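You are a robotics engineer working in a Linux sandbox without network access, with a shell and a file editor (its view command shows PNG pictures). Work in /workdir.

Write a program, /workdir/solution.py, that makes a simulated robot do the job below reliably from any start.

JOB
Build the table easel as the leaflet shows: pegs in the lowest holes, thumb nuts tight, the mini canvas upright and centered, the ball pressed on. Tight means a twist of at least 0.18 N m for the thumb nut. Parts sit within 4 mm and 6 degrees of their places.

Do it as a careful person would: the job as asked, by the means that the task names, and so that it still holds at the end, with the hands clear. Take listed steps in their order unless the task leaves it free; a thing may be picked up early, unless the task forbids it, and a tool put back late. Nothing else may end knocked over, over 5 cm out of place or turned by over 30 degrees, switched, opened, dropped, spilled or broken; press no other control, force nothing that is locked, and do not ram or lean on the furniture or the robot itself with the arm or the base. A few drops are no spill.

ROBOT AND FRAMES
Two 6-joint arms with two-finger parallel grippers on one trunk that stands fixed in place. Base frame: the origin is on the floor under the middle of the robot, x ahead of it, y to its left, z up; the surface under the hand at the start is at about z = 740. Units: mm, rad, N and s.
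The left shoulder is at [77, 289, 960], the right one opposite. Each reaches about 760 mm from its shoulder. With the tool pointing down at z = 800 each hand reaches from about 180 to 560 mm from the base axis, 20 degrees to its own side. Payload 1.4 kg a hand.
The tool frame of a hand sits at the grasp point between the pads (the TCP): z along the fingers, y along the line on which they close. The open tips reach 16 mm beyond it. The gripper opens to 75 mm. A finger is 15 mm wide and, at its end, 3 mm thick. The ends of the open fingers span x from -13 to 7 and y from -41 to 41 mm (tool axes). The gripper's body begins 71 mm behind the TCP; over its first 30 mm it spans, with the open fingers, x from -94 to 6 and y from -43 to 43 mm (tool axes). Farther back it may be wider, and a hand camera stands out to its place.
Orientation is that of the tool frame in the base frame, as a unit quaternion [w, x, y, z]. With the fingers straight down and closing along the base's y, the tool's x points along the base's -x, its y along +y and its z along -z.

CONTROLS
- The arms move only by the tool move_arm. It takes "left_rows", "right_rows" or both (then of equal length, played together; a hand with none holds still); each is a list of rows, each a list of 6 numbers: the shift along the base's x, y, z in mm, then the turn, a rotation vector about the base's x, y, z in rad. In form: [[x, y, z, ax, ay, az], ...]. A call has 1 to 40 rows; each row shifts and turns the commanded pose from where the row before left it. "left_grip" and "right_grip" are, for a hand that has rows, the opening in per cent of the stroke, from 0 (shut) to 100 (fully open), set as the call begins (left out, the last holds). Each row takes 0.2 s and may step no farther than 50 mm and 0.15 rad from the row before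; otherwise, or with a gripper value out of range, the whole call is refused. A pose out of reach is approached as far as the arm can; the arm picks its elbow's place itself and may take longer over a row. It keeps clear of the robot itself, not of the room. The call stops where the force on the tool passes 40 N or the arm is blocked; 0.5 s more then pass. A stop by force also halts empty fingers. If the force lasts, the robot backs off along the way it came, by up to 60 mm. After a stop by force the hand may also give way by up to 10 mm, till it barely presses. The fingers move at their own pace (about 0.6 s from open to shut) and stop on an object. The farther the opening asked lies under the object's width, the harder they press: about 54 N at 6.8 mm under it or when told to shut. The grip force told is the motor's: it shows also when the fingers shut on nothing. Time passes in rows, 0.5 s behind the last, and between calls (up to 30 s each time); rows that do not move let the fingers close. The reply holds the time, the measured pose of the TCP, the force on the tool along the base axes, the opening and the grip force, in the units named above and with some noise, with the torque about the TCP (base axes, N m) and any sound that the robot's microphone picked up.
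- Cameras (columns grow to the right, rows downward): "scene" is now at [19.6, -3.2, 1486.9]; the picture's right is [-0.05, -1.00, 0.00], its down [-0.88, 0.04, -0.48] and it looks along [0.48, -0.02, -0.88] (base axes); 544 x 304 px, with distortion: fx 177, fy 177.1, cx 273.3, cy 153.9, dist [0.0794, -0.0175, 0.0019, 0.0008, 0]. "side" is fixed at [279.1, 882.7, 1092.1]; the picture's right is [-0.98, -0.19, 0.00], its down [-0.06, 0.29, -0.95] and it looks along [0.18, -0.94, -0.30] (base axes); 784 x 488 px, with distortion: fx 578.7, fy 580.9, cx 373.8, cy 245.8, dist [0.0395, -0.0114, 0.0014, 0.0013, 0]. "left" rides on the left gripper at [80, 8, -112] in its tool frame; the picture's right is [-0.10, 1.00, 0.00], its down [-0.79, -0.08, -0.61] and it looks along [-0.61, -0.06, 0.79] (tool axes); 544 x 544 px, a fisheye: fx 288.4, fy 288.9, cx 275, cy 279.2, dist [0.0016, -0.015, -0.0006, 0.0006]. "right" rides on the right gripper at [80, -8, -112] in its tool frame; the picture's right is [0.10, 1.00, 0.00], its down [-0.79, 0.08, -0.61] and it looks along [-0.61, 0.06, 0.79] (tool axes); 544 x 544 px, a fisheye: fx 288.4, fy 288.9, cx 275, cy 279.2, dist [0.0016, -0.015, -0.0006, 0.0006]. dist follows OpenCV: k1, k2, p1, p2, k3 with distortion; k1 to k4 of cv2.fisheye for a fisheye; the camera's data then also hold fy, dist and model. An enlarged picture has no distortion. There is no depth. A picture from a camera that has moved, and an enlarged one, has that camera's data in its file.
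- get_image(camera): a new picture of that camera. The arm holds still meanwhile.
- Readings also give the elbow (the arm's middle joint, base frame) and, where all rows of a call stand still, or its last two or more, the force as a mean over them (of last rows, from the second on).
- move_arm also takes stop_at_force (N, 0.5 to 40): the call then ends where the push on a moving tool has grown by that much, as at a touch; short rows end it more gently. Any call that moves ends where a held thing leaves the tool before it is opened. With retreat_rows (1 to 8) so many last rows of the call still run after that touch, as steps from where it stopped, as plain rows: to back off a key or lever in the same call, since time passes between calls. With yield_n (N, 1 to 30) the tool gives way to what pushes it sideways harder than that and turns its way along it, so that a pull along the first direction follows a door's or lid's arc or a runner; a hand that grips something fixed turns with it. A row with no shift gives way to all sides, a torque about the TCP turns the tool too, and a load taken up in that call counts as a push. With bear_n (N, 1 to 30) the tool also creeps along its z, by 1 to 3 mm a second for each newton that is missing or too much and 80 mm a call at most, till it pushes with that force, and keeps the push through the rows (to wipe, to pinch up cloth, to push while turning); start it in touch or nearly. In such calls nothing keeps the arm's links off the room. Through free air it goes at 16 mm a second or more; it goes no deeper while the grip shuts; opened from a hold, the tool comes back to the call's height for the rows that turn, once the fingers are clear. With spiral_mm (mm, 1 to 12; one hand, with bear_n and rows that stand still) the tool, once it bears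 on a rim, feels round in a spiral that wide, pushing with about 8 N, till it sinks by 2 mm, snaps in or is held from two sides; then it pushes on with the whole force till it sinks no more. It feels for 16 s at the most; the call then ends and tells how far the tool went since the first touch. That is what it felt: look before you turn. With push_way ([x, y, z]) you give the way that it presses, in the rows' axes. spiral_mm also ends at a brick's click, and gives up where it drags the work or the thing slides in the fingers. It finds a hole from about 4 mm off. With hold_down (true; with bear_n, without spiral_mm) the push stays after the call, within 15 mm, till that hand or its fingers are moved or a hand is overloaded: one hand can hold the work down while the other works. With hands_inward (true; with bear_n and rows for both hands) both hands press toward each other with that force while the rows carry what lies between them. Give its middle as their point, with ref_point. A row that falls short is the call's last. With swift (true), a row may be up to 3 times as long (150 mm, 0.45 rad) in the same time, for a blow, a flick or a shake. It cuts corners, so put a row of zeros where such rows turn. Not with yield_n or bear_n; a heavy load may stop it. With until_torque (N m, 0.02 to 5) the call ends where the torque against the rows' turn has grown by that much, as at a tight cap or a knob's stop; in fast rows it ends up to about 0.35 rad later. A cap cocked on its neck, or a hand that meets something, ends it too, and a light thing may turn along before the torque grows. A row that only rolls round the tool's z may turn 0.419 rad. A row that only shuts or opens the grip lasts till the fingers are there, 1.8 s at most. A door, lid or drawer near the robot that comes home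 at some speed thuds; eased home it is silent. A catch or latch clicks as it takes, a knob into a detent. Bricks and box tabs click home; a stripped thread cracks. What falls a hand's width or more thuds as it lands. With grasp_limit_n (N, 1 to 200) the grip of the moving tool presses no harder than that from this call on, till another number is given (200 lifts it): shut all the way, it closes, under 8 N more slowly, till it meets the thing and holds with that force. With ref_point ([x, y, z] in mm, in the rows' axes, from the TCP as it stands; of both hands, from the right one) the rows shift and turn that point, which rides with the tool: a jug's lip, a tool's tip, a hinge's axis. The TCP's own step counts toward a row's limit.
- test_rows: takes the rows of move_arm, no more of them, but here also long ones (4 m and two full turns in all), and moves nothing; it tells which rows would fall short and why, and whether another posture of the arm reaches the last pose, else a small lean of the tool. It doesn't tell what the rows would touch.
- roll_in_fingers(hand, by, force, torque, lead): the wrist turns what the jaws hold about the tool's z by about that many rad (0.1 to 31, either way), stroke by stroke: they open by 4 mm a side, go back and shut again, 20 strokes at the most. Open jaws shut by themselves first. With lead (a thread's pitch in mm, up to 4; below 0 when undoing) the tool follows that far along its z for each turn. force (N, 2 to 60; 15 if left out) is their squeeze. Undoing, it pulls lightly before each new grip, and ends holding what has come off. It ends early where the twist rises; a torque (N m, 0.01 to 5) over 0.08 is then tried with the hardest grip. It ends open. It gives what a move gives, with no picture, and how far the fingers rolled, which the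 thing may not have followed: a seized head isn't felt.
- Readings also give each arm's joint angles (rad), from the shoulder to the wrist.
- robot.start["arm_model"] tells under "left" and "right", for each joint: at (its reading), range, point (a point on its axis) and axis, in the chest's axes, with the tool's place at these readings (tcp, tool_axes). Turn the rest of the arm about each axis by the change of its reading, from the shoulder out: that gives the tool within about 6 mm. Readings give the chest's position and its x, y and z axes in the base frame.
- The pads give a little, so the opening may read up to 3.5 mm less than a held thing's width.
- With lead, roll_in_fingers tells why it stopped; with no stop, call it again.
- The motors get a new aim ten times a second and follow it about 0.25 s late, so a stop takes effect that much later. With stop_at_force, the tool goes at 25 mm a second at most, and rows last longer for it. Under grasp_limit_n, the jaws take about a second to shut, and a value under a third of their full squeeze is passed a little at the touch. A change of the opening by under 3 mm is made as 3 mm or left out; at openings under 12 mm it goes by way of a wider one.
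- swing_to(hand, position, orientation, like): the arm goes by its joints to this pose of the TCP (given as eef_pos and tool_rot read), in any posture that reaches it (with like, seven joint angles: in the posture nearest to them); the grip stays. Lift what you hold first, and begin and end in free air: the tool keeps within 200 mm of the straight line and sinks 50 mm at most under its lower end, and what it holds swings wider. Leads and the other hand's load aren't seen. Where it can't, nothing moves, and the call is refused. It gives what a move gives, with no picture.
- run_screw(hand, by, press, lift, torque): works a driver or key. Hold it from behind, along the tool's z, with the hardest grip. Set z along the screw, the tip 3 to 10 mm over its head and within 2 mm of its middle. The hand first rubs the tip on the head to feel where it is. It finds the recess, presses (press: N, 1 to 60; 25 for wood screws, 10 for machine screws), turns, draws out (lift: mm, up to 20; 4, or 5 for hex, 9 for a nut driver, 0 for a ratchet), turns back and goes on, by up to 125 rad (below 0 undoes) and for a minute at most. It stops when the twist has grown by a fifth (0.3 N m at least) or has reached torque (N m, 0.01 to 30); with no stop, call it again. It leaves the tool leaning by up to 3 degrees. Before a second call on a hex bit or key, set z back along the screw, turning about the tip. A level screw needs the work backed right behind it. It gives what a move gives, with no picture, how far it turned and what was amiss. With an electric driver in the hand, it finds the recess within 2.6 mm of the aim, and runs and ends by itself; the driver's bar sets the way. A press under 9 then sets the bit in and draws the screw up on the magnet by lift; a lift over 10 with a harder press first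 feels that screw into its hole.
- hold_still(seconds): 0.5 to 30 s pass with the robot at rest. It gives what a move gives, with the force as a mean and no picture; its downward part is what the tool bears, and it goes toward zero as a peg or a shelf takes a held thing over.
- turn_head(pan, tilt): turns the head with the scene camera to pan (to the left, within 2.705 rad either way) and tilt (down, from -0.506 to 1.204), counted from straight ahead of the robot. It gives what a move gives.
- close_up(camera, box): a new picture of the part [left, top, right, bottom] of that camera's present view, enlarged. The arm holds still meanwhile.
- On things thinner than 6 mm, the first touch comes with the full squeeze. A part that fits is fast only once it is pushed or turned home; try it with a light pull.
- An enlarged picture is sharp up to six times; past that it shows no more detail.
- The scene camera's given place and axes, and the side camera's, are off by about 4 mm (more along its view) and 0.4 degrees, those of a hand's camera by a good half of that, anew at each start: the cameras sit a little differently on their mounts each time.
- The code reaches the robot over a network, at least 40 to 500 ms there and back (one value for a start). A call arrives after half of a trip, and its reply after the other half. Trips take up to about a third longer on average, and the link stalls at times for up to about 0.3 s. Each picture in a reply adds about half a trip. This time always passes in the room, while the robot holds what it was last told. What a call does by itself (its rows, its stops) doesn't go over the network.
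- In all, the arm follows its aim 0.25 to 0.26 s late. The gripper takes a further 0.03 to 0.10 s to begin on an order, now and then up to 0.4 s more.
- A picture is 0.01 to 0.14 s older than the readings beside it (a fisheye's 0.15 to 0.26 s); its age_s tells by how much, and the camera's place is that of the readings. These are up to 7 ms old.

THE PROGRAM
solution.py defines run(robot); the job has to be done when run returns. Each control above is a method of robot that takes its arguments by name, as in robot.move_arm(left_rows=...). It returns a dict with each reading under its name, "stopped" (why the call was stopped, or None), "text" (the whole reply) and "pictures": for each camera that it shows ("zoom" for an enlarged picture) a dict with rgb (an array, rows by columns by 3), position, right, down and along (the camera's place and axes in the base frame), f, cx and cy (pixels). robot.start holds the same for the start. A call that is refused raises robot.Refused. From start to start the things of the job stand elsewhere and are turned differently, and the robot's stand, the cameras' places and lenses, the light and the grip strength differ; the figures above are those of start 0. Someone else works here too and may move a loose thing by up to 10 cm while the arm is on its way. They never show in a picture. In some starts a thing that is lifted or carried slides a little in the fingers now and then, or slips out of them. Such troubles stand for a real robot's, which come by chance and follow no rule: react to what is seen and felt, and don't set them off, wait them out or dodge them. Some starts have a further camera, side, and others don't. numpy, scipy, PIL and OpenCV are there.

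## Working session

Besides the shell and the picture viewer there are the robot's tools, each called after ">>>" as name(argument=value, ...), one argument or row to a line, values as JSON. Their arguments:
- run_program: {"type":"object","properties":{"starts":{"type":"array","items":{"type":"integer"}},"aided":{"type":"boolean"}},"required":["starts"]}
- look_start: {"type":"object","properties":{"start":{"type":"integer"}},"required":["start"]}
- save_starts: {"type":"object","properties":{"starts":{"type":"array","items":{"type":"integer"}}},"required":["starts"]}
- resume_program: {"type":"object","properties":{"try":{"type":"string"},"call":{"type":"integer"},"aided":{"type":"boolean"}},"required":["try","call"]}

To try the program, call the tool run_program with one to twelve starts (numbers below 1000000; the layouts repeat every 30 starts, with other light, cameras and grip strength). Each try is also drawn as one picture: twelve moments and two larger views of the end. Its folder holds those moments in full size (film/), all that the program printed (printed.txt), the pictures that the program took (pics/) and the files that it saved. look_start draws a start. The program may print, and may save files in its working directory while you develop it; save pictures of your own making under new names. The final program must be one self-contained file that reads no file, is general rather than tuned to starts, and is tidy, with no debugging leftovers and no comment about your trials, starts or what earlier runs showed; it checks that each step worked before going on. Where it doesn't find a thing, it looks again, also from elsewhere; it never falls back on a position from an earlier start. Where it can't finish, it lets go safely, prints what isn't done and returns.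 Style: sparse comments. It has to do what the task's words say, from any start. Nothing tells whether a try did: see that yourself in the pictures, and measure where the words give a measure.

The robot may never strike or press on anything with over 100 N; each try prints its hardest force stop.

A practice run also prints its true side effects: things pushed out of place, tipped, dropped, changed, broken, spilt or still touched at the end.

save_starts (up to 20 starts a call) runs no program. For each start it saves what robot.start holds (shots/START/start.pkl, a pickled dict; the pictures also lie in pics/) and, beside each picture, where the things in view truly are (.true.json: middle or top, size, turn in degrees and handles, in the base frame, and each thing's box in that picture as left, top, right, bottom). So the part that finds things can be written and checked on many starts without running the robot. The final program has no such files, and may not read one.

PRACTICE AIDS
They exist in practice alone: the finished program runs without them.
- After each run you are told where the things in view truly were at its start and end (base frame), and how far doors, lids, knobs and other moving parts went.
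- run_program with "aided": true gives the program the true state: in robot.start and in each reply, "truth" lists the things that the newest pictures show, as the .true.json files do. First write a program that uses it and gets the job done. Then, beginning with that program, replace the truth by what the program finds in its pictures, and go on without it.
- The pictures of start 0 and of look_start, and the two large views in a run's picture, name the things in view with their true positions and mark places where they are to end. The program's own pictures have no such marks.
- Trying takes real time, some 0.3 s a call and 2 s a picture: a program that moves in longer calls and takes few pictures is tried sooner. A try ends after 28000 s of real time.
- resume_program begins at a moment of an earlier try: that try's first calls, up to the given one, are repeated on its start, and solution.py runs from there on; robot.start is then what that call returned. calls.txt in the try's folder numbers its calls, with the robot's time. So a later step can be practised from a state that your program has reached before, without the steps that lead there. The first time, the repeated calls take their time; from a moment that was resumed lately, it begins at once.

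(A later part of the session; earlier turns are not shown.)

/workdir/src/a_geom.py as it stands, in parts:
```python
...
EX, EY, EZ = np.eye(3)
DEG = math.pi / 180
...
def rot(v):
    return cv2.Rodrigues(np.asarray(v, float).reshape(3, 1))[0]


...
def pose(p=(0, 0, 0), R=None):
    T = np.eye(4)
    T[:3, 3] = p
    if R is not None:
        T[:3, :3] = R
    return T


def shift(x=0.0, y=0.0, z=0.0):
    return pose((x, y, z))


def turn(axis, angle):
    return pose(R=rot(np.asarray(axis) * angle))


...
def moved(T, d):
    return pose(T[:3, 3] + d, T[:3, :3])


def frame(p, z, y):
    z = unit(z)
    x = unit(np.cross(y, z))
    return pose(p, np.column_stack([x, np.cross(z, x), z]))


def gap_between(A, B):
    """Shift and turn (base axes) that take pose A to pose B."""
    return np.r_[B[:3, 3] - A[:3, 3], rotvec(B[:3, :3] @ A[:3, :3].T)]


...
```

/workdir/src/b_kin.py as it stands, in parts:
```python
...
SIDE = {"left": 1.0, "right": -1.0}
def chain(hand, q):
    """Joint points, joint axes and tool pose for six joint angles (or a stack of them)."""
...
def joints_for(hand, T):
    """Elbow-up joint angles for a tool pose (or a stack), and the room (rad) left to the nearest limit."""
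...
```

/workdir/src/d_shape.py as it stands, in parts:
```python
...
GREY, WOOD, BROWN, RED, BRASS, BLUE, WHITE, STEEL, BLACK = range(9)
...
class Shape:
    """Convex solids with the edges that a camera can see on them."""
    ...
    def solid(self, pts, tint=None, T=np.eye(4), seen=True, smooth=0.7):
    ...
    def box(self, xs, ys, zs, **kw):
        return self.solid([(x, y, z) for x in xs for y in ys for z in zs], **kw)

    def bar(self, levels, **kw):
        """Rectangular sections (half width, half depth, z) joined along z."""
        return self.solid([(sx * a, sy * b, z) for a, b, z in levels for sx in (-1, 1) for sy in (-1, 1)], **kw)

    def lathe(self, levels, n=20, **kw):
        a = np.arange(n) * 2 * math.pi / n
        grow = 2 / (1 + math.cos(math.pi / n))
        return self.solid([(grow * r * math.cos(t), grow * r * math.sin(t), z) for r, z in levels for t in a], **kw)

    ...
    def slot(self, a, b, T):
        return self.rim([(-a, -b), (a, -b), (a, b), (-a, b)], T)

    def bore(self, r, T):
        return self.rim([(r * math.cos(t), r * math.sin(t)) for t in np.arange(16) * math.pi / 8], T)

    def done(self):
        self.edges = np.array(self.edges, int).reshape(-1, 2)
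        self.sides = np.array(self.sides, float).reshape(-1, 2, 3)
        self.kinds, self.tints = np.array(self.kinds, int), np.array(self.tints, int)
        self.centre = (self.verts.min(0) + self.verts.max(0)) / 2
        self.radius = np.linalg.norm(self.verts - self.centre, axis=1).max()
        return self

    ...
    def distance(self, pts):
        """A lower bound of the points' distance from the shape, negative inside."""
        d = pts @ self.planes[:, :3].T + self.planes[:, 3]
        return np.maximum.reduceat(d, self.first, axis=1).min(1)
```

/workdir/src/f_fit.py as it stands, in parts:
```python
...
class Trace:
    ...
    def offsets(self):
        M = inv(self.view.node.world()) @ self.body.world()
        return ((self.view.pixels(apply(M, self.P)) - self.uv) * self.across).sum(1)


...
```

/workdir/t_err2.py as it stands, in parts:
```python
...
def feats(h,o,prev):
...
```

```bash
cd /workdir
python - <<'E'
s=open('/workdir/src/d_shape.py').read()
s=s.replace('''        self.centre = (self.verts.min(0) + self.verts.max(0)) / 2
''','''        self.low, self.high = self.verts.min(0), self.verts.max(0)
        self.centre = (self.low + self.high) / 2
''')
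s+='''
    def cloud(self, step):
        """Points about `step` apart on the surface, corners first."""
        pts = [self.verts]
        for hull in self.hulls:
            for a, b, c in hull[ConvexHull(hull).simplices]:
                n = int(max(np.linalg.norm(a - b), np.linalg.norm(b - c), np.linalg.norm(c - a)) / step * 2) + 1
                u, v = (w[:, None] / n for w in np.triu_indices(n + 1))
                pts.append(a * u + b * (v - u) + c * (1 - v))
        pts = np.vstack(pts)
        pts = pts[self.distance(pts) > -0.1]
        tree, keep = cKDTree(pts), np.ones(len(pts), bool)
        for i in range(len(pts)):
            if keep[i]:
                keep[tree.query_ball_point(pts[i], 0.7 * step)] = False
                keep[i] = True
        return pts[keep]
'''
open('/workdir/src/d_shape.py','w').write(s)
E
cat > src/e_parts.py <<'E'


# ---------------------------------------------------------------- the kit and the gripper

TABLE = 740.0
BEAM = shift(0, -22.67, 45) @ turn(EX, -10 * DEG)
SOCKET_X, SOCKET_DEPTH = 65.0, 24.0
LEDGE_HOLES, CLAMP_HOLE = 13.7, 13.0


def eased_box(xs, ys, zs, c=0.8):
    corners = np.array([(x, y, z) for x in xs for y in ys for z in zs], float)
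    return [p - np.sign(p - corners.mean(0)) * c * (1 - e) for p in corners for e in np.eye(3)]


def kit_shapes():
    base = Shape(WOOD).box((-105, 105), (-17, 17), (-30, 0), T=BEAM).slot(11.25, 6.25, BEAM)
    base.solid(eased_box((-83.3, 83.3), (57.7, 79.4), (5.5, 18.5)), smooth=0.5)
    ledge = Shape(WOOD).box((-110, 110), (-0.8, 28), (0, 20)).box((-110, 110), (-28, -0.8), (0, 12))
    ledge.box((-110, 110), (-28, -22), (12, 19.6)).slot(11.9, 6.85, shift(0, LEDGE_HOLES, 20))
    rail = Shape(WOOD).box((-85, 85), (-14.5, 14.5), (0, 16)).slot(11.85, 6.7, shift(0, 0, 16))
    clamp = Shape(WOOD).box((-25, 25), (-29, 29), (7, 27)).slot(11.7, 6.6, shift(0, CLAMP_HOLE, 27))
    upright = Shape(WOOD).bar([(6.5, 6.5, 0), (8, 8, 3.1), (8, 8, 145), (6.8, 6.8, 148.4)], smooth=0.8)
    upright.lathe([(2.8, 148.4), (2.8, 176)], n=12, tint=STEEL)
    holder = Shape(BLUE).box((-110, 110), (-10, 10), (0, 6), seen=False)
    for k in (-1, 1):
        base.solid(eased_box((k * 83.3, k * 105), (-87.4, 87.4), (3.8, 20.6)), smooth=0.5)
        base.slot(8.25, 8.25, BEAM @ shift(k * SOCKET_X))
        ledge.slot(8.8, 8.8, shift(k * SOCKET_X, LEDGE_HOLES, 20))
        rail.slot(3.7, 3.7, shift(k * SOCKET_X, 0, 16))
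        clamp.box((-25, 25), (k * 23.2, k * 29), (0, 7))
        holder.box((-110, 110), (k * 10, k * 35), (0, 30))
        for z in (42, 62, 82):
            upright.bore(3, shift(0, k * 8, z) @ turn(EX, -k * math.pi / 2))
    mast = Shape(BROWN).bar([(8.1, 3.5, 0), (11, 6, 7), (11, 6, 245.8), (9.4, 4.4, 247.5)], smooth=0.8)
    mast.lathe([(3.9, 247.5), (3.9, 256)], n=16)
    peg = Shape(RED).lathe([(7, 0), (7, 13.2)]).lathe([(2.75, 13.2), (2.75, 35), (1.7, 38)], n=16)
    nut = Shape(BRASS).lathe([(12.7, 4.2), (12.7, 13.3), (12, 14)], n=24, smooth=0.8)
    nut.lathe([(7.7, 0), (7.7, 4.2)]).bore(3.2, shift(0, 0, 14))
    ball = Shape(RED).lathe([(13 * math.cos(a), 10 + 13 * math.sin(a)) for a in np.linspace(-0.87, 1.5, 12)], n=24)
    canvas = Shape(WHITE).box((-100, 100), (-8.9, 9), (0, 150))
    canvas.box((-100, 100), (-9, -8.9), (0, 150), tint=BLUE, seen=False)
    block = Shape(BLUE).box((-40, 40), (-20, 20), (0, 30))
    shapes = dict(base=base, upright=upright, peg=peg, ledge=ledge, rail=rail, nut=nut, mast=mast, canvas=canvas,
                  clamp=clamp, ball=ball, holder=holder, block=block)
    return {name: s.done() for name, s in shapes.items()}


def finger_shape(gap, sides=(-1, 1), end=3):
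    sections = [(15.95, -6, 0.3, 3.3), (-8.9, -25.4, 0.4, 7.55), (-41.5, -57.6, 3.4, 21.3), (-57, -98, 3.4, 24)]
    s = Shape(BLACK)
    for k in sides:
        for i in range(end):
            s.solid([(x, k * (gap / 2 + y), z) for z, rear, inner, outer in sections[i:i + 2]
                     for x in (rear, 5.7) for y in (inner, outer)], smooth=-1, seen=i < 2)
    return s.done()


def hand_cloud():
    """Points on the gripper, how far each moves with the opening, and the margin around each."""
    body = Shape(BLACK).box((-95, 7), (-45, 45), (-88, -57)).box((-92, -72), (-12, 12), (-110, -88))
    body.lathe([(30, -190), (30, -88)], T=shift(-44)).box((-20, 80), (-12, 12), (-127, -117))
    body.box((74, 103), (-21, 21), (-133, -101))
    pieces = [(body.done().cloud(15), 0, 3)]
    for k in (-1, 1):
        whole = finger_shape(0, [k]).cloud(11)
        pieces += [(finger_shape(0, [k], 1).cloud(5), k, 0), (whole[whole[:, 2] < -12], k, 1.5)]
    return (np.vstack([p for p, _, _ in pieces]), np.concatenate([np.full(len(p), k / 2) for p, k, _ in pieces]),
            np.concatenate([np.full(len(p), float(m)) for p, _, m in pieces]))


SHAPES = kit_shapes()
CLOUDS = {name: s.cloud(max(5.0, s.radius / 10)) for name, s in SHAPES.items()}
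HAND_POINTS, HAND_SLIDE, HAND_MARGIN = hand_cloud()
E
cat > lib.py <<'E'
import glob,pickle,json,time,sys,os
for _f in sorted(glob.glob('/workdir/src/[a-y]_*.py')): exec(compile(open(_f).read(),_f,'exec'))
np.set_printoptions(precision=2,suppress=True,linewidth=170)
NAMES={'easel base':'base','easel upright':'upright','ledge peg':'peg','canvas ledge':'ledge','cross rail':'rail','thumb nut':'nut','easel mast':'mast','mini canvas':'canvas','canvas clamp':'clamp','mast ball':'ball','canvas holder':'holder','peg holder':'block'}
def truth_pose(t):
    T=pose(t['centre'],rot(EZ*t['yaw']*DEG)@rot(EX*t['tilt']*DEG))
    if t['name']=='mini canvas': return T@turn(EX,-math.pi/2)@shift(0,0,-75)
    if t['name']=='ledge peg': T=T@turn(EX,math.pi)
    return T@shift(0,0,-t['size'][2]/2)
def overlay(fit,view,scale=1):
    im=cv2.resize(view.rgb,None,fx=scale,fy=scale,interpolation=cv2.INTER_CUBIC)
    for t in fit.traces:
        if t.view is not view: continue
        uv=t.uv+t.offsets()[:,None]*t.across
        for p,h in zip((uv+.5)*scale-.5,t.hit):
            cv2.circle(im,tuple(int(round(c*16)) for c in p),14,(0,255,0) if h>.3 else (255,0,255),-1,cv2.LINE_AA,4)
    return im
def layout(s):
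    out={}
    for f in glob.glob(f'/workdir/shots/{s}/pics/*.true.json'):
        for t in json.load(open(f))['things']:
            if t['name'] in NAMES: out[(t['name'],tuple(t['centre']))]=t
    return list(out.values())
E
time python -c "
exec(open('lib.py').read())
print(len(HAND_POINTS),{k:len(v) for k,v in CLOUDS.items()},[len(layout(s)) for s in range(20)])"
```

```text
817 {'base': 440, 'upright': 189, 'peg': 66, 'ledge': 439, 'rail': 319, 'nut': 104, 'mast': 140, 'canvas': 709, 'clamp': 715, 'ball': 119, 'holder': 594, 'block': 745} [15, 14, 14, 14, 14, 14, 14, 15, 15, 14, 15, 14, 14, 14, 15, 15, 14, 14, 15, 15]
real	0m0.564s
user	0m0.977s
sys	0m0.055s
```

```bash
cd /workdir && python - <<'E'
s=open('/workdir/src/e_parts.py').read()
a=s.index('def hand_cloud'); b=s.index('SHAPES = kit')
s=s[:a]+'''def hand_cloud():
    """Balls that cover the gripper: centres, their shift per mm of opening, and radii."""
    body = Shape(BLACK).box((-90, 2), (-40, 40), (-83, -62)).box((-87, -77), (-7, 7), (-105, -83))
    body.lathe([(25, -185), (25, -83)], T=shift(-44)).box((-20, 80), (-5, 5), (-123, -121))
    body.box((79, 95), (-14, 14), (-126, -108))
    pieces = [(body.done().cloud(14), 0, 7)]
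    for k in (-1, 1):
        whole = finger_shape(0, [k]).cloud(12)
        pieces += [(finger_shape(0, [k], 1).cloud(6), k, 0), (whole[whole[:, 2] < -12], k, 1.5)]
    return (np.vstack([p for p, _, _ in pieces]), np.concatenate([np.full(len(p), k / 2) for p, k, _ in pieces]),
            np.concatenate([np.full(len(p), float(r)) for p, _, r in pieces]))


SHAPES = kit_shapes()
CLOUDS = {name: s.cloud(max(7.0, s.radius / 9)) for name, s in SHAPES.items()}
HAND_POINTS, HAND_SLIDE, HAND_RADII = hand_cloud()
'''
open('/workdir/src/e_parts.py','w').write(s)
E
cat > study.py <<'E'
exec(open('lib.py').read())
def balls(hand,Q,gap):
    P,A,T=chain(hand,Q); pts=HAND_POINTS+np.outer(HAND_SLIDE*gap,EY)
    pts=pts@np.swapaxes(T[:,:3,:3],1,2)+T[:,None,:3,3]
    t=np.linspace(0,1,8)[:,None]
    arm=np.concatenate([P[:,2:3]*(1-t)+P[:,3:4]*t,P[:,4:5],P[:,4:5]+62*SIDE[hand]*A[:,4:5]],1)
    return np.concatenate([pts,arm],1),np.r_[HAND_RADII,np.linspace(52,42,8),36,38]
def clear(hand,Q,gap,obst):
    pts,r=balls(hand,Q,gap); best=np.minimum((pts[...,2]-r).min(1)-TABLE,20)
    for T,sh in obst:
        L=(pts-T[:3,3])@T[:3,:3]
        i,j=np.nonzero(np.maximum(sh.low-L,L-sh.high).max(2)-r<20)
        if len(i): np.minimum.at(best,i,sh.distance(L[i,j])-r[j])
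    return best
def fam(points,y,z0,pitches):
    out=[]
    for p in points:
        for a in pitches:
            z=rot(np.array(y)*a*DEG)@z0
            for k in(1,-1): out.append(frame(p,z,k*np.array(y))@shift(z=-8))
    return np.array(out)
Rz=lambda a:turn(EZ,a*DEG)
def rod(zs,pit):
    G=fam([(0,0,z) for z in zs],EX,-EY,pit); return G[G[:,2,0]<0]
STEPS=[]
for k in(-1,1): STEPS.append(('upright',[shift(k*65,0,-24)@Rz(a) for a in(0,180)],EZ,32,rod((90,125),(-30,-15,0,15,30)),30))
Gp=fam([(0,0,6)],EX,-EY,(-45,-30,-15,0,15,30,45))
for k in(-1,1): STEPS.append(('peg',[shift(k*65,-21.2,18)@turn(EX,-math.pi/2)@Rz(a) for a in range(0,360,15)],-EY,31,Gp,22))
STEPS.append(('ledge',[shift(0,-13.7,25)],EZ,135,fam([(x,0,9) for x in(-45,-30,-15,0,15,30,45)],EY,-EZ,(-30,-15,0,15,30)),66))
STEPS.append(('rail',[shift(0,0,124.4)@Rz(a) for a in(0,180)],EZ,36,fam([(x,0,8) for x in(-25,0,25)],EY,-EZ,(-30,-15,0,15,30)),42))
for k in(-1,1): STEPS.append(('nut',[shift(k*65,0,140.4)@Rz(a) for a in range(0,360,15)],EZ,20,fam([(0,0,9)],EY,-EZ,(0,)),38))
STEPS.append(('mast',[shift(0,0,-24)@Rz(a) for a in(0,180)],EZ,172,rod((185,215),(-30,-15,0,15,30)),36))
STEPS.append(('canvas',[shift(0,-25,37)],EZ,20,fam([(x,0,135) for x in(-60,-35,35,60)],EY,-EZ,(-45,-30,-15,0,15,30,45)),30))
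STEPS.append(('clamp',[shift(0,-13,180)],EZ,60,np.concatenate([fam([(0,-10,17)],EX,-EZ,(-45,-30,-15,0,15,30,45)),fam([(0,0,17)],EY,-EZ,(-45,-30,-15,0,15,30,45))]),68))
STEPS.append(('ball',[shift(0,0,223.5)@Rz(a) for a in range(0,360,15)],EZ,18,fam([(0,0,11)],EY,-EZ,(0,15,30,45)),38))
# clearance of the gripper alone is independent of where the easel stands
def hand_clear(Ts,gap,obst):
    pts=HAND_POINTS+np.outer(HAND_SLIDE*gap,EY); pts=pts@np.swapaxes(Ts[:,:3,:3],1,2)+Ts[:,None,:3,3]; r=HAND_RADII
    best=np.minimum((pts[...,2]-r).min(1),20)
    for T,sh in obst:
        L=(pts-T[:3,3])@T[:3,:3]
        i,j=np.nonzero(np.maximum(sh.low-L,L-sh.high).max(2)-r<20)
        if len(i): np.minimum.at(best,i,sh.distance(L[i,j])-r[j])
    return best
obst=[(np.eye(4),SHAPES['base'])]; C=[]
for name,Ps,d,L,G,gap in STEPS:
    T=np.array([[BEAM@moved(P,d*s)@g for s in np.linspace(0,L,4)] for P in Ps for g in G]); gi=np.array([i for P in Ps for i in range(len(G))])
    c=hand_clear(T.reshape(-1,4,4),gap,obst).reshape(-1,4).min(1)
    down=np.array([-1,0,0]) 
    print(name,len(c),(c>2).sum(),(c>5).sum(),c.max().round(1))
    if name in('peg','ledge','canvas'):
        for i in range(len(G)): 
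            if (c[gi==i]>2).any(): print('   ',G[i,:3,3],G[i,:3,2],G[i,:3,0],c[gi==i].max().round(1),(c[gi==i]>2).sum())
    C.append((name,T[c>2],c[c>2])); obst.append((BEAM@Ps[0],SHAPES[name]))
pickle.dump(C,open('tmp/study.pkl','wb'))
E
time python study.py | cut -c1-150
```

```text
upright 20 12 12 20.0
upright 20 12 12 20.0
peg 336 2 0 3.3
    [0.   5.66 0.34] [ 0.   -0.71  0.71] [0.   0.71 0.71] 3.3 1
    [0.   6.93 2.  ] [ 0.   -0.87  0.5 ] [0.   0.5  0.87] 2.2 1
peg 336 2 0 3.3
    [0.   5.66 0.34] [ 0.   -0.71  0.71] [0.   0.71 0.71] 3.3 1
    [0.   6.93 2.  ] [ 0.   -0.87  0.5 ] [0.   0.5  0.87] 2.2 1
ledge 70 2 0 3.0
    [-45.   0.  17.] [ 0.  0. -1.] [-1.  0.  0.] 3.0 1
    [45.  0. 17.] [ 0.  0. -1.] [1. 0. 0.] 3.0 1
rail 60 56 56 20.0
nut 48 12 0 4.8
nut 48 12 0 4.8
mast 20 20 17 20.0
canvas 56 32 28 16.5
    [-65.66   0.   140.66] [ 0.71  0.   -0.71] [-0.71  0.   -0.71] 7.9 1
    [-65.66   0.   140.66] [ 0.71  0.   -0.71] [0.71 0.   0.71] 7.7 1
    [-64.     0.   141.93] [ 0.5   0.   -0.87] [-0.87  0.   -0.5 ] 7.9 1
    [-64.     0.   141.93] [ 0.5   0.   -0.87] [0.87 0.   0.5 ] 7.7 1
    [-62.07   0.   142.73] [ 0.26  0.   -0.97] [-0.97  0.   -0.26] 7.6 1
    [-62.07   0.   142.73] [ 0.26  0.   -0.97] [0.97 0.   0.26] 8.4 1
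    [-60.   0. 143.] [ 0.  0. -1.] [1. 0. 0.] 9.6 1
    [-57.93   0.   142.73] [-0.26  0.   -0.97] [ 0.97  0.   -0.26] 8.4 1
    [-56.     0.   141.93] [-0.5   0.   -0.87] [ 0.87  0.   -0.5 ] 6.9 1
    [-40.66   0.   140.66] [ 0.71  0.   -0.71] [-0.71  0.   -0.71] 14.1 1
    [-40.66   0.   140.66] [ 0.71  0.   -0.71] [0.71 0.   0.71] 9.8 1
    [-39.     0.   141.93] [ 0.5   0.   -0.87] [-0.87  0.   -0.5 ] 3.2 1
    [-39.     0.   141.93] [ 0.5   0.   -0.87] [0.87 0.   0.5 ] 13.6 1
    [-37.07   0.   142.73] [ 0.26  0.   -0.97] [0.97 0.   0.26] 15.3 1
    [-35.   0. 143.] [ 0.  0. -1.] [1. 0. 0.] 16.5 1
    [-32.93   0.   142.73] [-0.26  0.   -0.97] [ 0.97  0.   -0.26] 3.9 1
    [ 32.93   0.   142.73] [ 0.26  0.   -0.97] [-0.97  0.   -0.26] 3.9 1
    [ 35.   0. 143.] [ 0.  0. -1.] [-1.  0.  0.] 16.5 1
    [ 37.07   0.   142.73] [-0.26  0.   -0.97] [-0.97  0.    0.26] 15.3 1
    [ 39.     0.   141.93] [-0.5   0.   -0.87] [-0.87  0.    0.5 ] 13.6 1
    [ 39.     0.   141.93] [-0.5   0.   -0.87] [ 0.87  0.   -0.5 ] 3.2 1
    [ 40.66   0.   140.66] [-0.71  0.   -0.71] [-0.71  0.    0.71] 9.8 1
    [ 40.66   0.   140.66] [-0.71  0.   -0.71] [ 0.71  0.   -0.71] 14.1 1
    [ 56.     0.   141.93] [ 0.5   0.   -0.87] [-0.87  0.   -0.5 ] 7.1 1
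    [ 57.93   0.   142.73] [ 0.26  0.   -0.97] [-0.97  0.   -0.26] 8.4 1
    [ 60.   0. 143.] [ 0.  0. -1.] [-1.  0.  0.] 9.6 1
    [ 62.07   0.   142.73] [-0.26  0.   -0.97] [-0.97  0.    0.26] 8.4 1
    [ 62.07   0.   142.73] [-0.26  0.   -0.97] [ 0.97  0.   -0.26] 7.6 1
    [ 64.     0.   141.93] [-0.5   0.   -0.87] [-0.87  0.    0.5 ] 7.7 1
    [ 64.     0.   141.93] [-0.5   0.   -0.87] [ 0.87  0.   -0.5 ] 7.9 1
    [ 65.66   0.   140.66] [-0.71  0.   -0.71] [-0.71  0.    0.71] 7.7 1
    [ 65.66   0.   140.66] [-0.71  0.   -0.71] [ 0.71  0.   -0.71] 7.9 1
clamp 28 14 12 13.3
ball 192 192 192 13.3
real	0m2.229s
user	0m3.277s
sys	0m0.443s
```

```bash
cd /workdir && sed -i 's/Gp=fam(\[(0,0,6)\],EX,-EY,(-45,-30,-15,0,15,30,45))/Gp=fam([(0,1,3)],EX,-EY,(-45,-28,-15,0,15,28,45)); Gp=Gp[~((abs(Gp[:,2,2])>.6)\&(Gp[:,1,0]>0))]/; s/fam(\[(0,0,9)\],EY,-EZ,(0,)),38/fam([(0,0,11.5)],EY,-EZ,(0,)),38/; s/fam(\[(x,0,9) for x in(-45,-30,-15,0,15,30,45)\]/fam([(x,0,12) for x in(-95,-44,44,95)]/' study.py && python study.py | cut -c1-150 | head -32; cat > study2.py <<'E'
exec(open('lib.py').read())
C=pickle.load(open('tmp/study.pkl','rb'))
res=[]
for x in range(290,520,30):
  for y in range(-90,300,30):
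    for yaw in range(0,360,15):
        W=shift(x,y,TABLE)@turn(EZ,yaw*DEG); sc=[]; hs=''
        for name,T,c in C:
            r={}
            for h in SIDE:
                if name in('upright','mast','canvas') and h=='right': continue
                q,room=joints_for(h,W@T); room=room.min(1)-(abs(np.diff(q,axis=1)).max((1,2))>.5)
                r[h]=(np.minimum(room,.4)-.03*np.maximum(0,5-c)).max()
            h=max(r,key=r.get); sc.append(r[h]); hs+=h[0] if min(r.values())<.12 or len(r)==1 else 'b'
        res.append((min(sc),x,y,yaw,hs,np.array(sc)))
res.sort(key=lambda r:-r[0])
for r in res[:25]: print(f'{r[0]:.2f}',*r[1:])
pickle.dump(res,open('tmp/study2.pkl','wb'))
for yaw in range(0,360,15):
    R=[r for r in res if r[3]==yaw]; print(yaw,sum(r[0]>.12 for r in R),f'{R[0][0]:.2f}',*R[0][1:])
E
time python study2.py
```

```text
upright 20 12 12 20.0
upright 20 12 12 20.0
peg 288 14 0 3.0
    [ 0.    8.06 -0.76] [ 0.   -0.88  0.47] [0.   0.47 0.88] 2.5 3
    [0.   8.73 0.93] [ 0.   -0.97  0.26] [0.   0.26 0.97] 2.6 7
    [0. 9. 3.] [ 0. -1.  0.] [0. 0. 1.] 3.0 4
peg 288 14 0 3.0
    [ 0.    8.06 -0.76] [ 0.   -0.88  0.47] [0.   0.47 0.88] 2.5 3
    [0.   8.73 0.93] [ 0.   -0.97  0.26] [0.   0.26 0.97] 2.6 7
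    [0. 9. 3.] [ 0. -1.  0.] [0. 0. 1.] 3.0 4
ledge 40 8 6 13.1
    [-99.     0.    18.93] [ 0.5   0.   -0.87] [0.87 0.   0.5 ] 13.1 1
    [-97.07   0.    19.73] [ 0.26  0.   -0.97] [0.97 0.   0.26] 10.5 1
    [-95.   0.  20.] [ 0.  0. -1.] [1. 0. 0.] 9.0 1
    [-44.   0.  20.] [ 0.  0. -1.] [-1.  0.  0.] 4.0 1
    [44.  0. 20.] [ 0.  0. -1.] [1. 0. 0.] 4.0 1
    [95.  0. 20.] [ 0.  0. -1.] [-1.  0.  0.] 9.0 1
    [97.07  0.   19.73] [-0.26  0.   -0.97] [-0.97  0.    0.26] 10.5 1
    [99.    0.   18.93] [-0.5   0.   -0.87] [-0.87  0.    0.5 ] 13.1 1
rail 60 56 56 20.0
nut 48 48 0 4.8
nut 48 48 0 4.8
mast 20 20 17 20.0
canvas 56 32 28 16.5
    [-65.66   0.   140.66] [ 0.71  0.   -0.71] [-0.71  0.   -0.71] 7.9 1
    [-65.66   0.   140.66] [ 0.71  0.   -0.71] [0.71 0.   0.71] 7.7 1
    [-64.     0.   141.93] [ 0.5   0.   -0.87] [-0.87  0.   -0.5 ] 7.9 1
    [-64.     0.   141.93] [ 0.5   0.   -0.87] [0.87 0.   0.5 ] 7.7 1
    [-62.07   0.   142.73] [ 0.26  0.   -0.97] [-0.97  0.   -0.26] 7.6 1
    [-62.07   0.   142.73] [ 0.26  0.   -0.97] [0.97 0.   0.26] 8.4 1
    [-60.   0. 143.] [ 0.  0. -1.] [1. 0. 0.] 9.6 1
    [-57.93   0.   142.73] [-0.26  0.   -0.97] [ 0.97  0.   -0.26] 8.4 1
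0.34 290 -90 165 llrrrbrrllbb [0.4  0.4  0.34 0.34 0.4  0.4  0.36 0.39 0.4  0.4  0.4  0.4 ]
0.34 290 -60 165 llrrrbrrllbb [0.4  0.4  0.34 0.34 0.4  0.4  0.36 0.39 0.4  0.4  0.4  0.4 ]
0.34 290 -30 45 llbbbbblllbb [0.4  0.34 0.34 0.34 0.4  0.4  0.36 0.39 0.4  0.4  0.4  0.4 ]
0.34 290 -30 165 llrrrbrrllbb [0.4  0.4  0.34 0.34 0.4  0.4  0.36 0.39 0.4  0.4  0.4  0.4 ]
0.34 290 0 165 llbrrbrrllbb [0.4  0.4  0.34 0.34 0.4  0.4  0.35 0.39 0.4  0.4  0.4  0.4 ]
0.34 320 -90 165 llrrrbrrllbb [0.4  0.4  0.34 0.34 0.4  0.4  0.35 0.39 0.4  0.4  0.4  0.4 ]
0.34 320 0 45 llbblbblllrb [0.4  0.35 0.34 0.34 0.38 0.4  0.38 0.39 0.4  0.38 0.4  0.4 ]
0.34 350 -30 75 llbbbbbbllbb [0.4  0.4  0.34 0.34 0.4  0.4  0.34 0.35 0.4  0.4  0.4  0.4 ]
0.34 350 30 45 llbblbblllrb [0.36 0.39 0.34 0.34 0.37 0.4  0.39 0.39 0.4  0.36 0.4  0.4 ]
0.34 380 30 45 llrblbblllrb [0.4  0.4  0.34 0.34 0.34 0.4  0.39 0.34 0.4  0.35 0.4  0.4 ]
0.34 380 60 45 llbblbllllbb [0.34 0.4  0.34 0.34 0.39 0.4  0.39 0.36 0.4  0.4  0.4  0.4 ]
0.34 380 60 60 llbblbblllrb [0.4  0.35 0.34 0.34 0.39 0.4  0.37 0.39 0.4  0.4  0.4  0.4 ]
0.34 410 120 60 llbblbllllrb [0.35 0.39 0.34 0.34 0.38 0.4  0.39 0.39 0.4  0.37 0.4  0.4 ]
0.34 320 -30 75 llbbbbbbllbb [0.4  0.4  0.34 0.34 0.38 0.4  0.34 0.36 0.4  0.4  0.4  0.4 ]
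0.34 290 -30 75 llbbbbbbllbb [0.4  0.39 0.34 0.34 0.34 0.4  0.34 0.38 0.4  0.4  0.4  0.4 ]
0.34 320 -90 90 llbbrbrbllbb [0.39 0.4  0.34 0.34 0.4  0.4  0.39 0.34 0.36 0.4  0.4  0.4 ]
0.34 290 -90 150 llbbrbrrllbb [0.4  0.4  0.34 0.34 0.4  0.4  0.39 0.39 0.34 0.4  0.4  0.4 ]
0.33 380 30 60 llbrlbblllbb [0.4  0.4  0.34 0.34 0.37 0.4  0.33 0.39 0.4  0.4  0.4  0.4 ]
0.33 410 60 60 llbrlbllllrb [0.4  0.4  0.34 0.34 0.33 0.4  0.35 0.39 0.4  0.33 0.4  0.4 ]
0.33 410 90 45 llbblbllllbb [0.35 0.4  0.34 0.34 0.4  0.4  0.39 0.33 0.4  0.4  0.4  0.4 ]
0.33 320 -60 165 llrrrbrrllbb [0.4  0.4  0.34 0.34 0.4  0.4  0.33 0.39 0.4  0.4  0.4  0.4 ]
0.33 320 -30 90 llbbbbrbllbb [0.4  0.4  0.34 0.34 0.33 0.4  0.39 0.35 0.38 0.4  0.4  0.4 ]
0.33 320 30 90 llbbbbblllbb [0.4  0.35 0.34 0.34 0.33 0.4  0.35 0.39 0.4  0.4  0.4  0.4 ]
0.33 380 -30 75 llbbbbblllbb [0.4  0.4  0.34 0.34 0.4  0.4  0.34 0.33 0.4  0.4  0.4  0.4 ]
0.33 380 30 105 llbbbbrbllbb [0.38 0.4  0.34 0.34 0.4  0.4  0.33 0.34 0.35 0.4  0.4  0.4 ]
0 21 0.28 290 0 0 llllbbllllbb [0.28 0.4  0.34 0.34 0.4  0.4  0.39 0.29 0.4  0.4  0.4  0.4 ]
15 36 0.31 290 -30 15 lllblbllllbb [0.32 0.4  0.34 0.34 0.4  0.4  0.39 0.31 0.4  0.4  0.4  0.4 ]
30 53 0.33 320 -30 30 llrblbblllrb [0.4  0.4  0.33 0.34 0.36 0.4  0.39 0.34 0.4  0.38 0.4  0.4 ]
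45 58 0.34 290 -30 45 llbbbbblllbb [0.4  0.34 0.34 0.34 0.4  0.4  0.36 0.39 0.4  0.4  0.4  0.4 ]
60 62 0.34 380 60 60 llbblbblllrb [0.4  0.35 0.34 0.34 0.39 0.4  0.37 0.39 0.4  0.4  0.4  0.4 ]
75 58 0.34 350 -30 75 llbbbbbbllbb [0.4  0.4  0.34 0.34 0.4  0.4  0.34 0.35 0.4  0.4  0.4  0.4 ]
90 64 0.34 320 -90 90 llbbrbrbllbb [0.39 0.4  0.34 0.34 0.4  0.4  0.39 0.34 0.36 0.4  0.4  0.4 ]
105 51 0.33 380 30 105 llbbbbrbllbb [0.38 0.4  0.34 0.34 0.4  0.4  0.33 0.34 0.35 0.4  0.4  0.4 ]
120 22 0.29 380 180 120 lllllblllllb [0.38 0.31 0.34 0.34 0.35 0.4  0.29 0.39 0.29 0.4  0.4  0.4 ]
135 6 0.28 410 270 135 llllllllllll [0.39 0.32 0.34 0.34 0.34 0.4  0.28 0.39 0.35 0.4  0.4  0.4 ]
150 9 0.34 290 -90 150 llbbrbrrllbb [0.4  0.4  0.34 0.34 0.4  0.4  0.39 0.39 0.34 0.4  0.4  0.4 ]
165 29 0.34 290 -90 165 llrrrbrrllbb [0.4  0.4  0.34 0.34 0.4  0.4  0.36 0.39 0.4  0.4  0.4  0.4 ]
180 22 0.32 290 -90 180 llrrbbrrllrb [0.4  0.4  0.34 0.34 0.4  0.4  0.32 0.39 0.4  0.32 0.4  0.4 ]
195 7 0.18 290 30 195 llrrbbrrllrb [0.4  0.4  0.34 0.34 0.28 0.4  0.18 0.36 0.4  0.24 0.4  0.4 ]
210 4 0.14 290 270 210 lllblllllllb [0.4  0.31 0.33 0.33 0.14 0.4  0.16 0.16 0.24 0.4  0.29 0.4 ]
225 0 0.12 290 180 225 llrrlbllllrb [0.39 0.19 0.34 0.34 0.12 0.4  0.12 0.12 0.4  0.23 0.4  0.4 ]
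240 1 0.12 290 210 240 llrrlbllllrb [0.29 0.19 0.34 0.34 0.12 0.35 0.12 0.12 0.4  0.14 0.32 0.4 ]
255 0 0.12 290 210 255 llrrlbllllrb [0.2  0.27 0.34 0.34 0.12 0.21 0.12 0.12 0.4  0.12 0.19 0.4 ]
270 0 0.10 290 180 270 llrrlbllllrb [0.19 0.4  0.27 0.33 0.13 0.35 0.13 0.1  0.4  0.33 0.16 0.4 ]
285 0 0.10 290 120 285 lllllbllllbb [0.4  0.4  0.15 0.29 0.31 0.4  0.16 0.1  0.4  0.4  0.4  0.4 ]
300 2 0.14 290 180 300 llllllllllll [0.4  0.4  0.31 0.33 0.22 0.4  0.18 0.14 0.21 0.4  0.4  0.4 ]
315 3 0.14 290 270 315 llllllllllll [0.31 0.4  0.23 0.33 0.14 0.4  0.16 0.16 0.24 0.4  0.29 0.4 ]
330 0 0.08 380 270 330 llllllllllll [0.4  0.4  0.33 0.33 0.14 0.4  0.18 0.08 0.12 0.4  0.4  0.4 ]
345 4 0.22 290 0 345 lllllblllllb [0.4  0.38 0.34 0.34 0.31 0.4  0.37 0.22 0.34 0.4  0.4  0.4 ]
real	0m7.035s
user	0m7.396s
sys	0m0.040s
```

```bash
cd /workdir
cat > t_err3.py <<'E'
exec(open('t_err2.py').read().split("if __name__")[0])
W=np.array([1,1,1,3/DEG,3/DEG,3/DEG])
data=[]
for s in res:
  for h in SIDE:
    D=[o for o in res[s] if o['hand']==h]; data.append((h,[(o,)+feats(h,o,D[max(i-1,0)]) for i,o in enumerate(D) if o['q']>.7]))
def model(h,q,tau,sg,x,keys):
    d=x[12:18]*DEG; i=18
    for k in keys:
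        f={'grav':tau*[0,1,1,1,1,1],'back1':sg*[1,0,0,0,0,0],'back':sg,'gain':q-(0.3,.5,1.5,.8,1.57,0),'sin':np.sin(q),'cos':np.cos(q),'sin2':np.sin(2*q),'cos2':np.cos(2*q),'sgn':np.tanh(tau/.03)}[k]
        d=d+x[i:i+6]*f*DEG; i+=6
    return shift(450,100,740)@pose(x[:3],rot(x[3:6]*DEG))@shift(-450,-100,-740)@chain(h,q+d)[2]@pose(x[6:9],rot(x[9:12]*DEG))
for keys in ([],['back1'],['back1','grav'],['back1','gain'],['back1','sgn'],['back','grav'],['back1','grav','gain'],['back1','grav','sgn'],['back1','sin','cos'],['back1','grav','sin','cos'],['back1','grav','sin2','cos2']):
    out=[];X=[]
    for h,L in data:
        def f(x): return np.r_[np.concatenate([gap_between(model(h,q,tau,np.sign(F['back'][3:,:].T@J[3:,:]).diagonal(),x,keys),o['true'])*W for o,F,q,J,tau in L]),x*np.r_[[.03]*18,[.3]*(len(x)-18)]]
        r=least_squares(f,np.zeros(18+6*len(keys))); e=r.fun[:6*len(L)].reshape(-1,6)/W; X.append(r.x)
        out.append(f"{np.sqrt((e[:,:3]**2).sum(1).mean()):.2f}/{np.sqrt((e[:,3:]**2).sum(1).mean())/DEG:.2f}")
    print('+'.join(keys).ljust(22),*out)
    if keys==['back1','grav']: print(np.array(X)[:,[0,1,2,3,4,5,6,7,8,9,10,11,12,13,14,15,16,17,18,25,26,27,28]].round(2))
E
time python t_err3.py
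```

```text
                       1.34/0.23 1.43/0.31 1.24/0.22 1.47/0.25 1.18/0.24 1.33/0.26
back1                  1.29/0.23 0.99/0.30 0.98/0.21 0.88/0.27 0.93/0.24 1.21/0.27
back1+grav             1.11/0.19 0.91/0.23 0.86/0.18 0.85/0.18 0.81/0.18 0.86/0.23
[[-16.71   7.6    7.36   0.11  -0.77   1.51  -0.63  -1.21   0.26   0.01   0.11   0.08   0.91   0.15   0.1   -6.31  -0.38   0.88  -0.08   0.03   0.     0.43   1.11]
 [  7.89   8.34  11.89   0.26  -1.78   1.78   0.45   1.83  -2.5    0.07  -0.14   0.28  -2.27   1.87  -0.22   3.81  -1.88   1.69  -0.12   0.01   0.02   0.18   1.4 ]
 [ 19.36 -10.19   0.59   0.41  -1.03  -1.22  -0.84  -1.39  -0.85   0.02  -0.24   1.78  -0.58   0.37   0.31   5.31   1.45  -0.72  -0.12   0.03  -0.02   0.33   0.95]
 [  0.39   0.67  12.47   0.52  -1.51  -0.08  -0.55   1.15   0.17  -0.23  -0.03   0.27   0.18   0.63   0.52  -1.72   0.63   1.15  -0.13   0.04  -0.01   0.26   1.29]
 [  9.53  -4.79   2.39   0.14  -1.08  -1.31   1.15  -1.56  -0.87   0.1    0.06  -0.24  -1.41   0.61  -0.19   2.98  -0.71   1.45  -0.1    0.02   0.01   0.4    0.9 ]
 [ -5.61  -5.22  12.09   0.06  -1.55  -0.41  -0.61  -0.01   1.42  -0.33  -0.13   0.83   0.49   0.91  -0.73  -3.14   0.19   0.83  -0.09   0.03   0.09   0.41   1.17]]
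back1+gain             1.19/0.22 0.90/0.24 0.90/0.18 0.85/0.19 0.89/0.19 1.07/0.20
back1+sgn              1.03/0.20 0.98/0.25 0.91/0.20 0.88/0.23 0.85/0.16 1.14/0.21
back+grav              1.09/0.19 0.89/0.23 0.86/0.17 0.81/0.17 0.79/0.18 0.82/0.24
back1+grav+gain        1.09/0.19 0.89/0.23 0.84/0.18 0.77/0.17 0.79/0.18 0.85/0.21
back1+grav+sgn         1.00/0.20 0.91/0.23 0.82/0.18 0.85/0.18 0.79/0.16 0.83/0.22
back1+sin+cos          1.15/0.21 0.89/0.22 0.84/0.19 0.85/0.17 0.84/0.19 1.01/0.20
back1+grav+sin+cos     1.05/0.19 0.87/0.22 0.81/0.18 0.75/0.16 0.78/0.17 0.80/0.20
back1+grav+sin2+cos2   1.01/0.19 0.89/0.21 0.78/0.18 0.77/0.16 0.75/0.15 0.79/0.21
real	1m38.234s
user	1m47.532s
sys	0m0.040s
```

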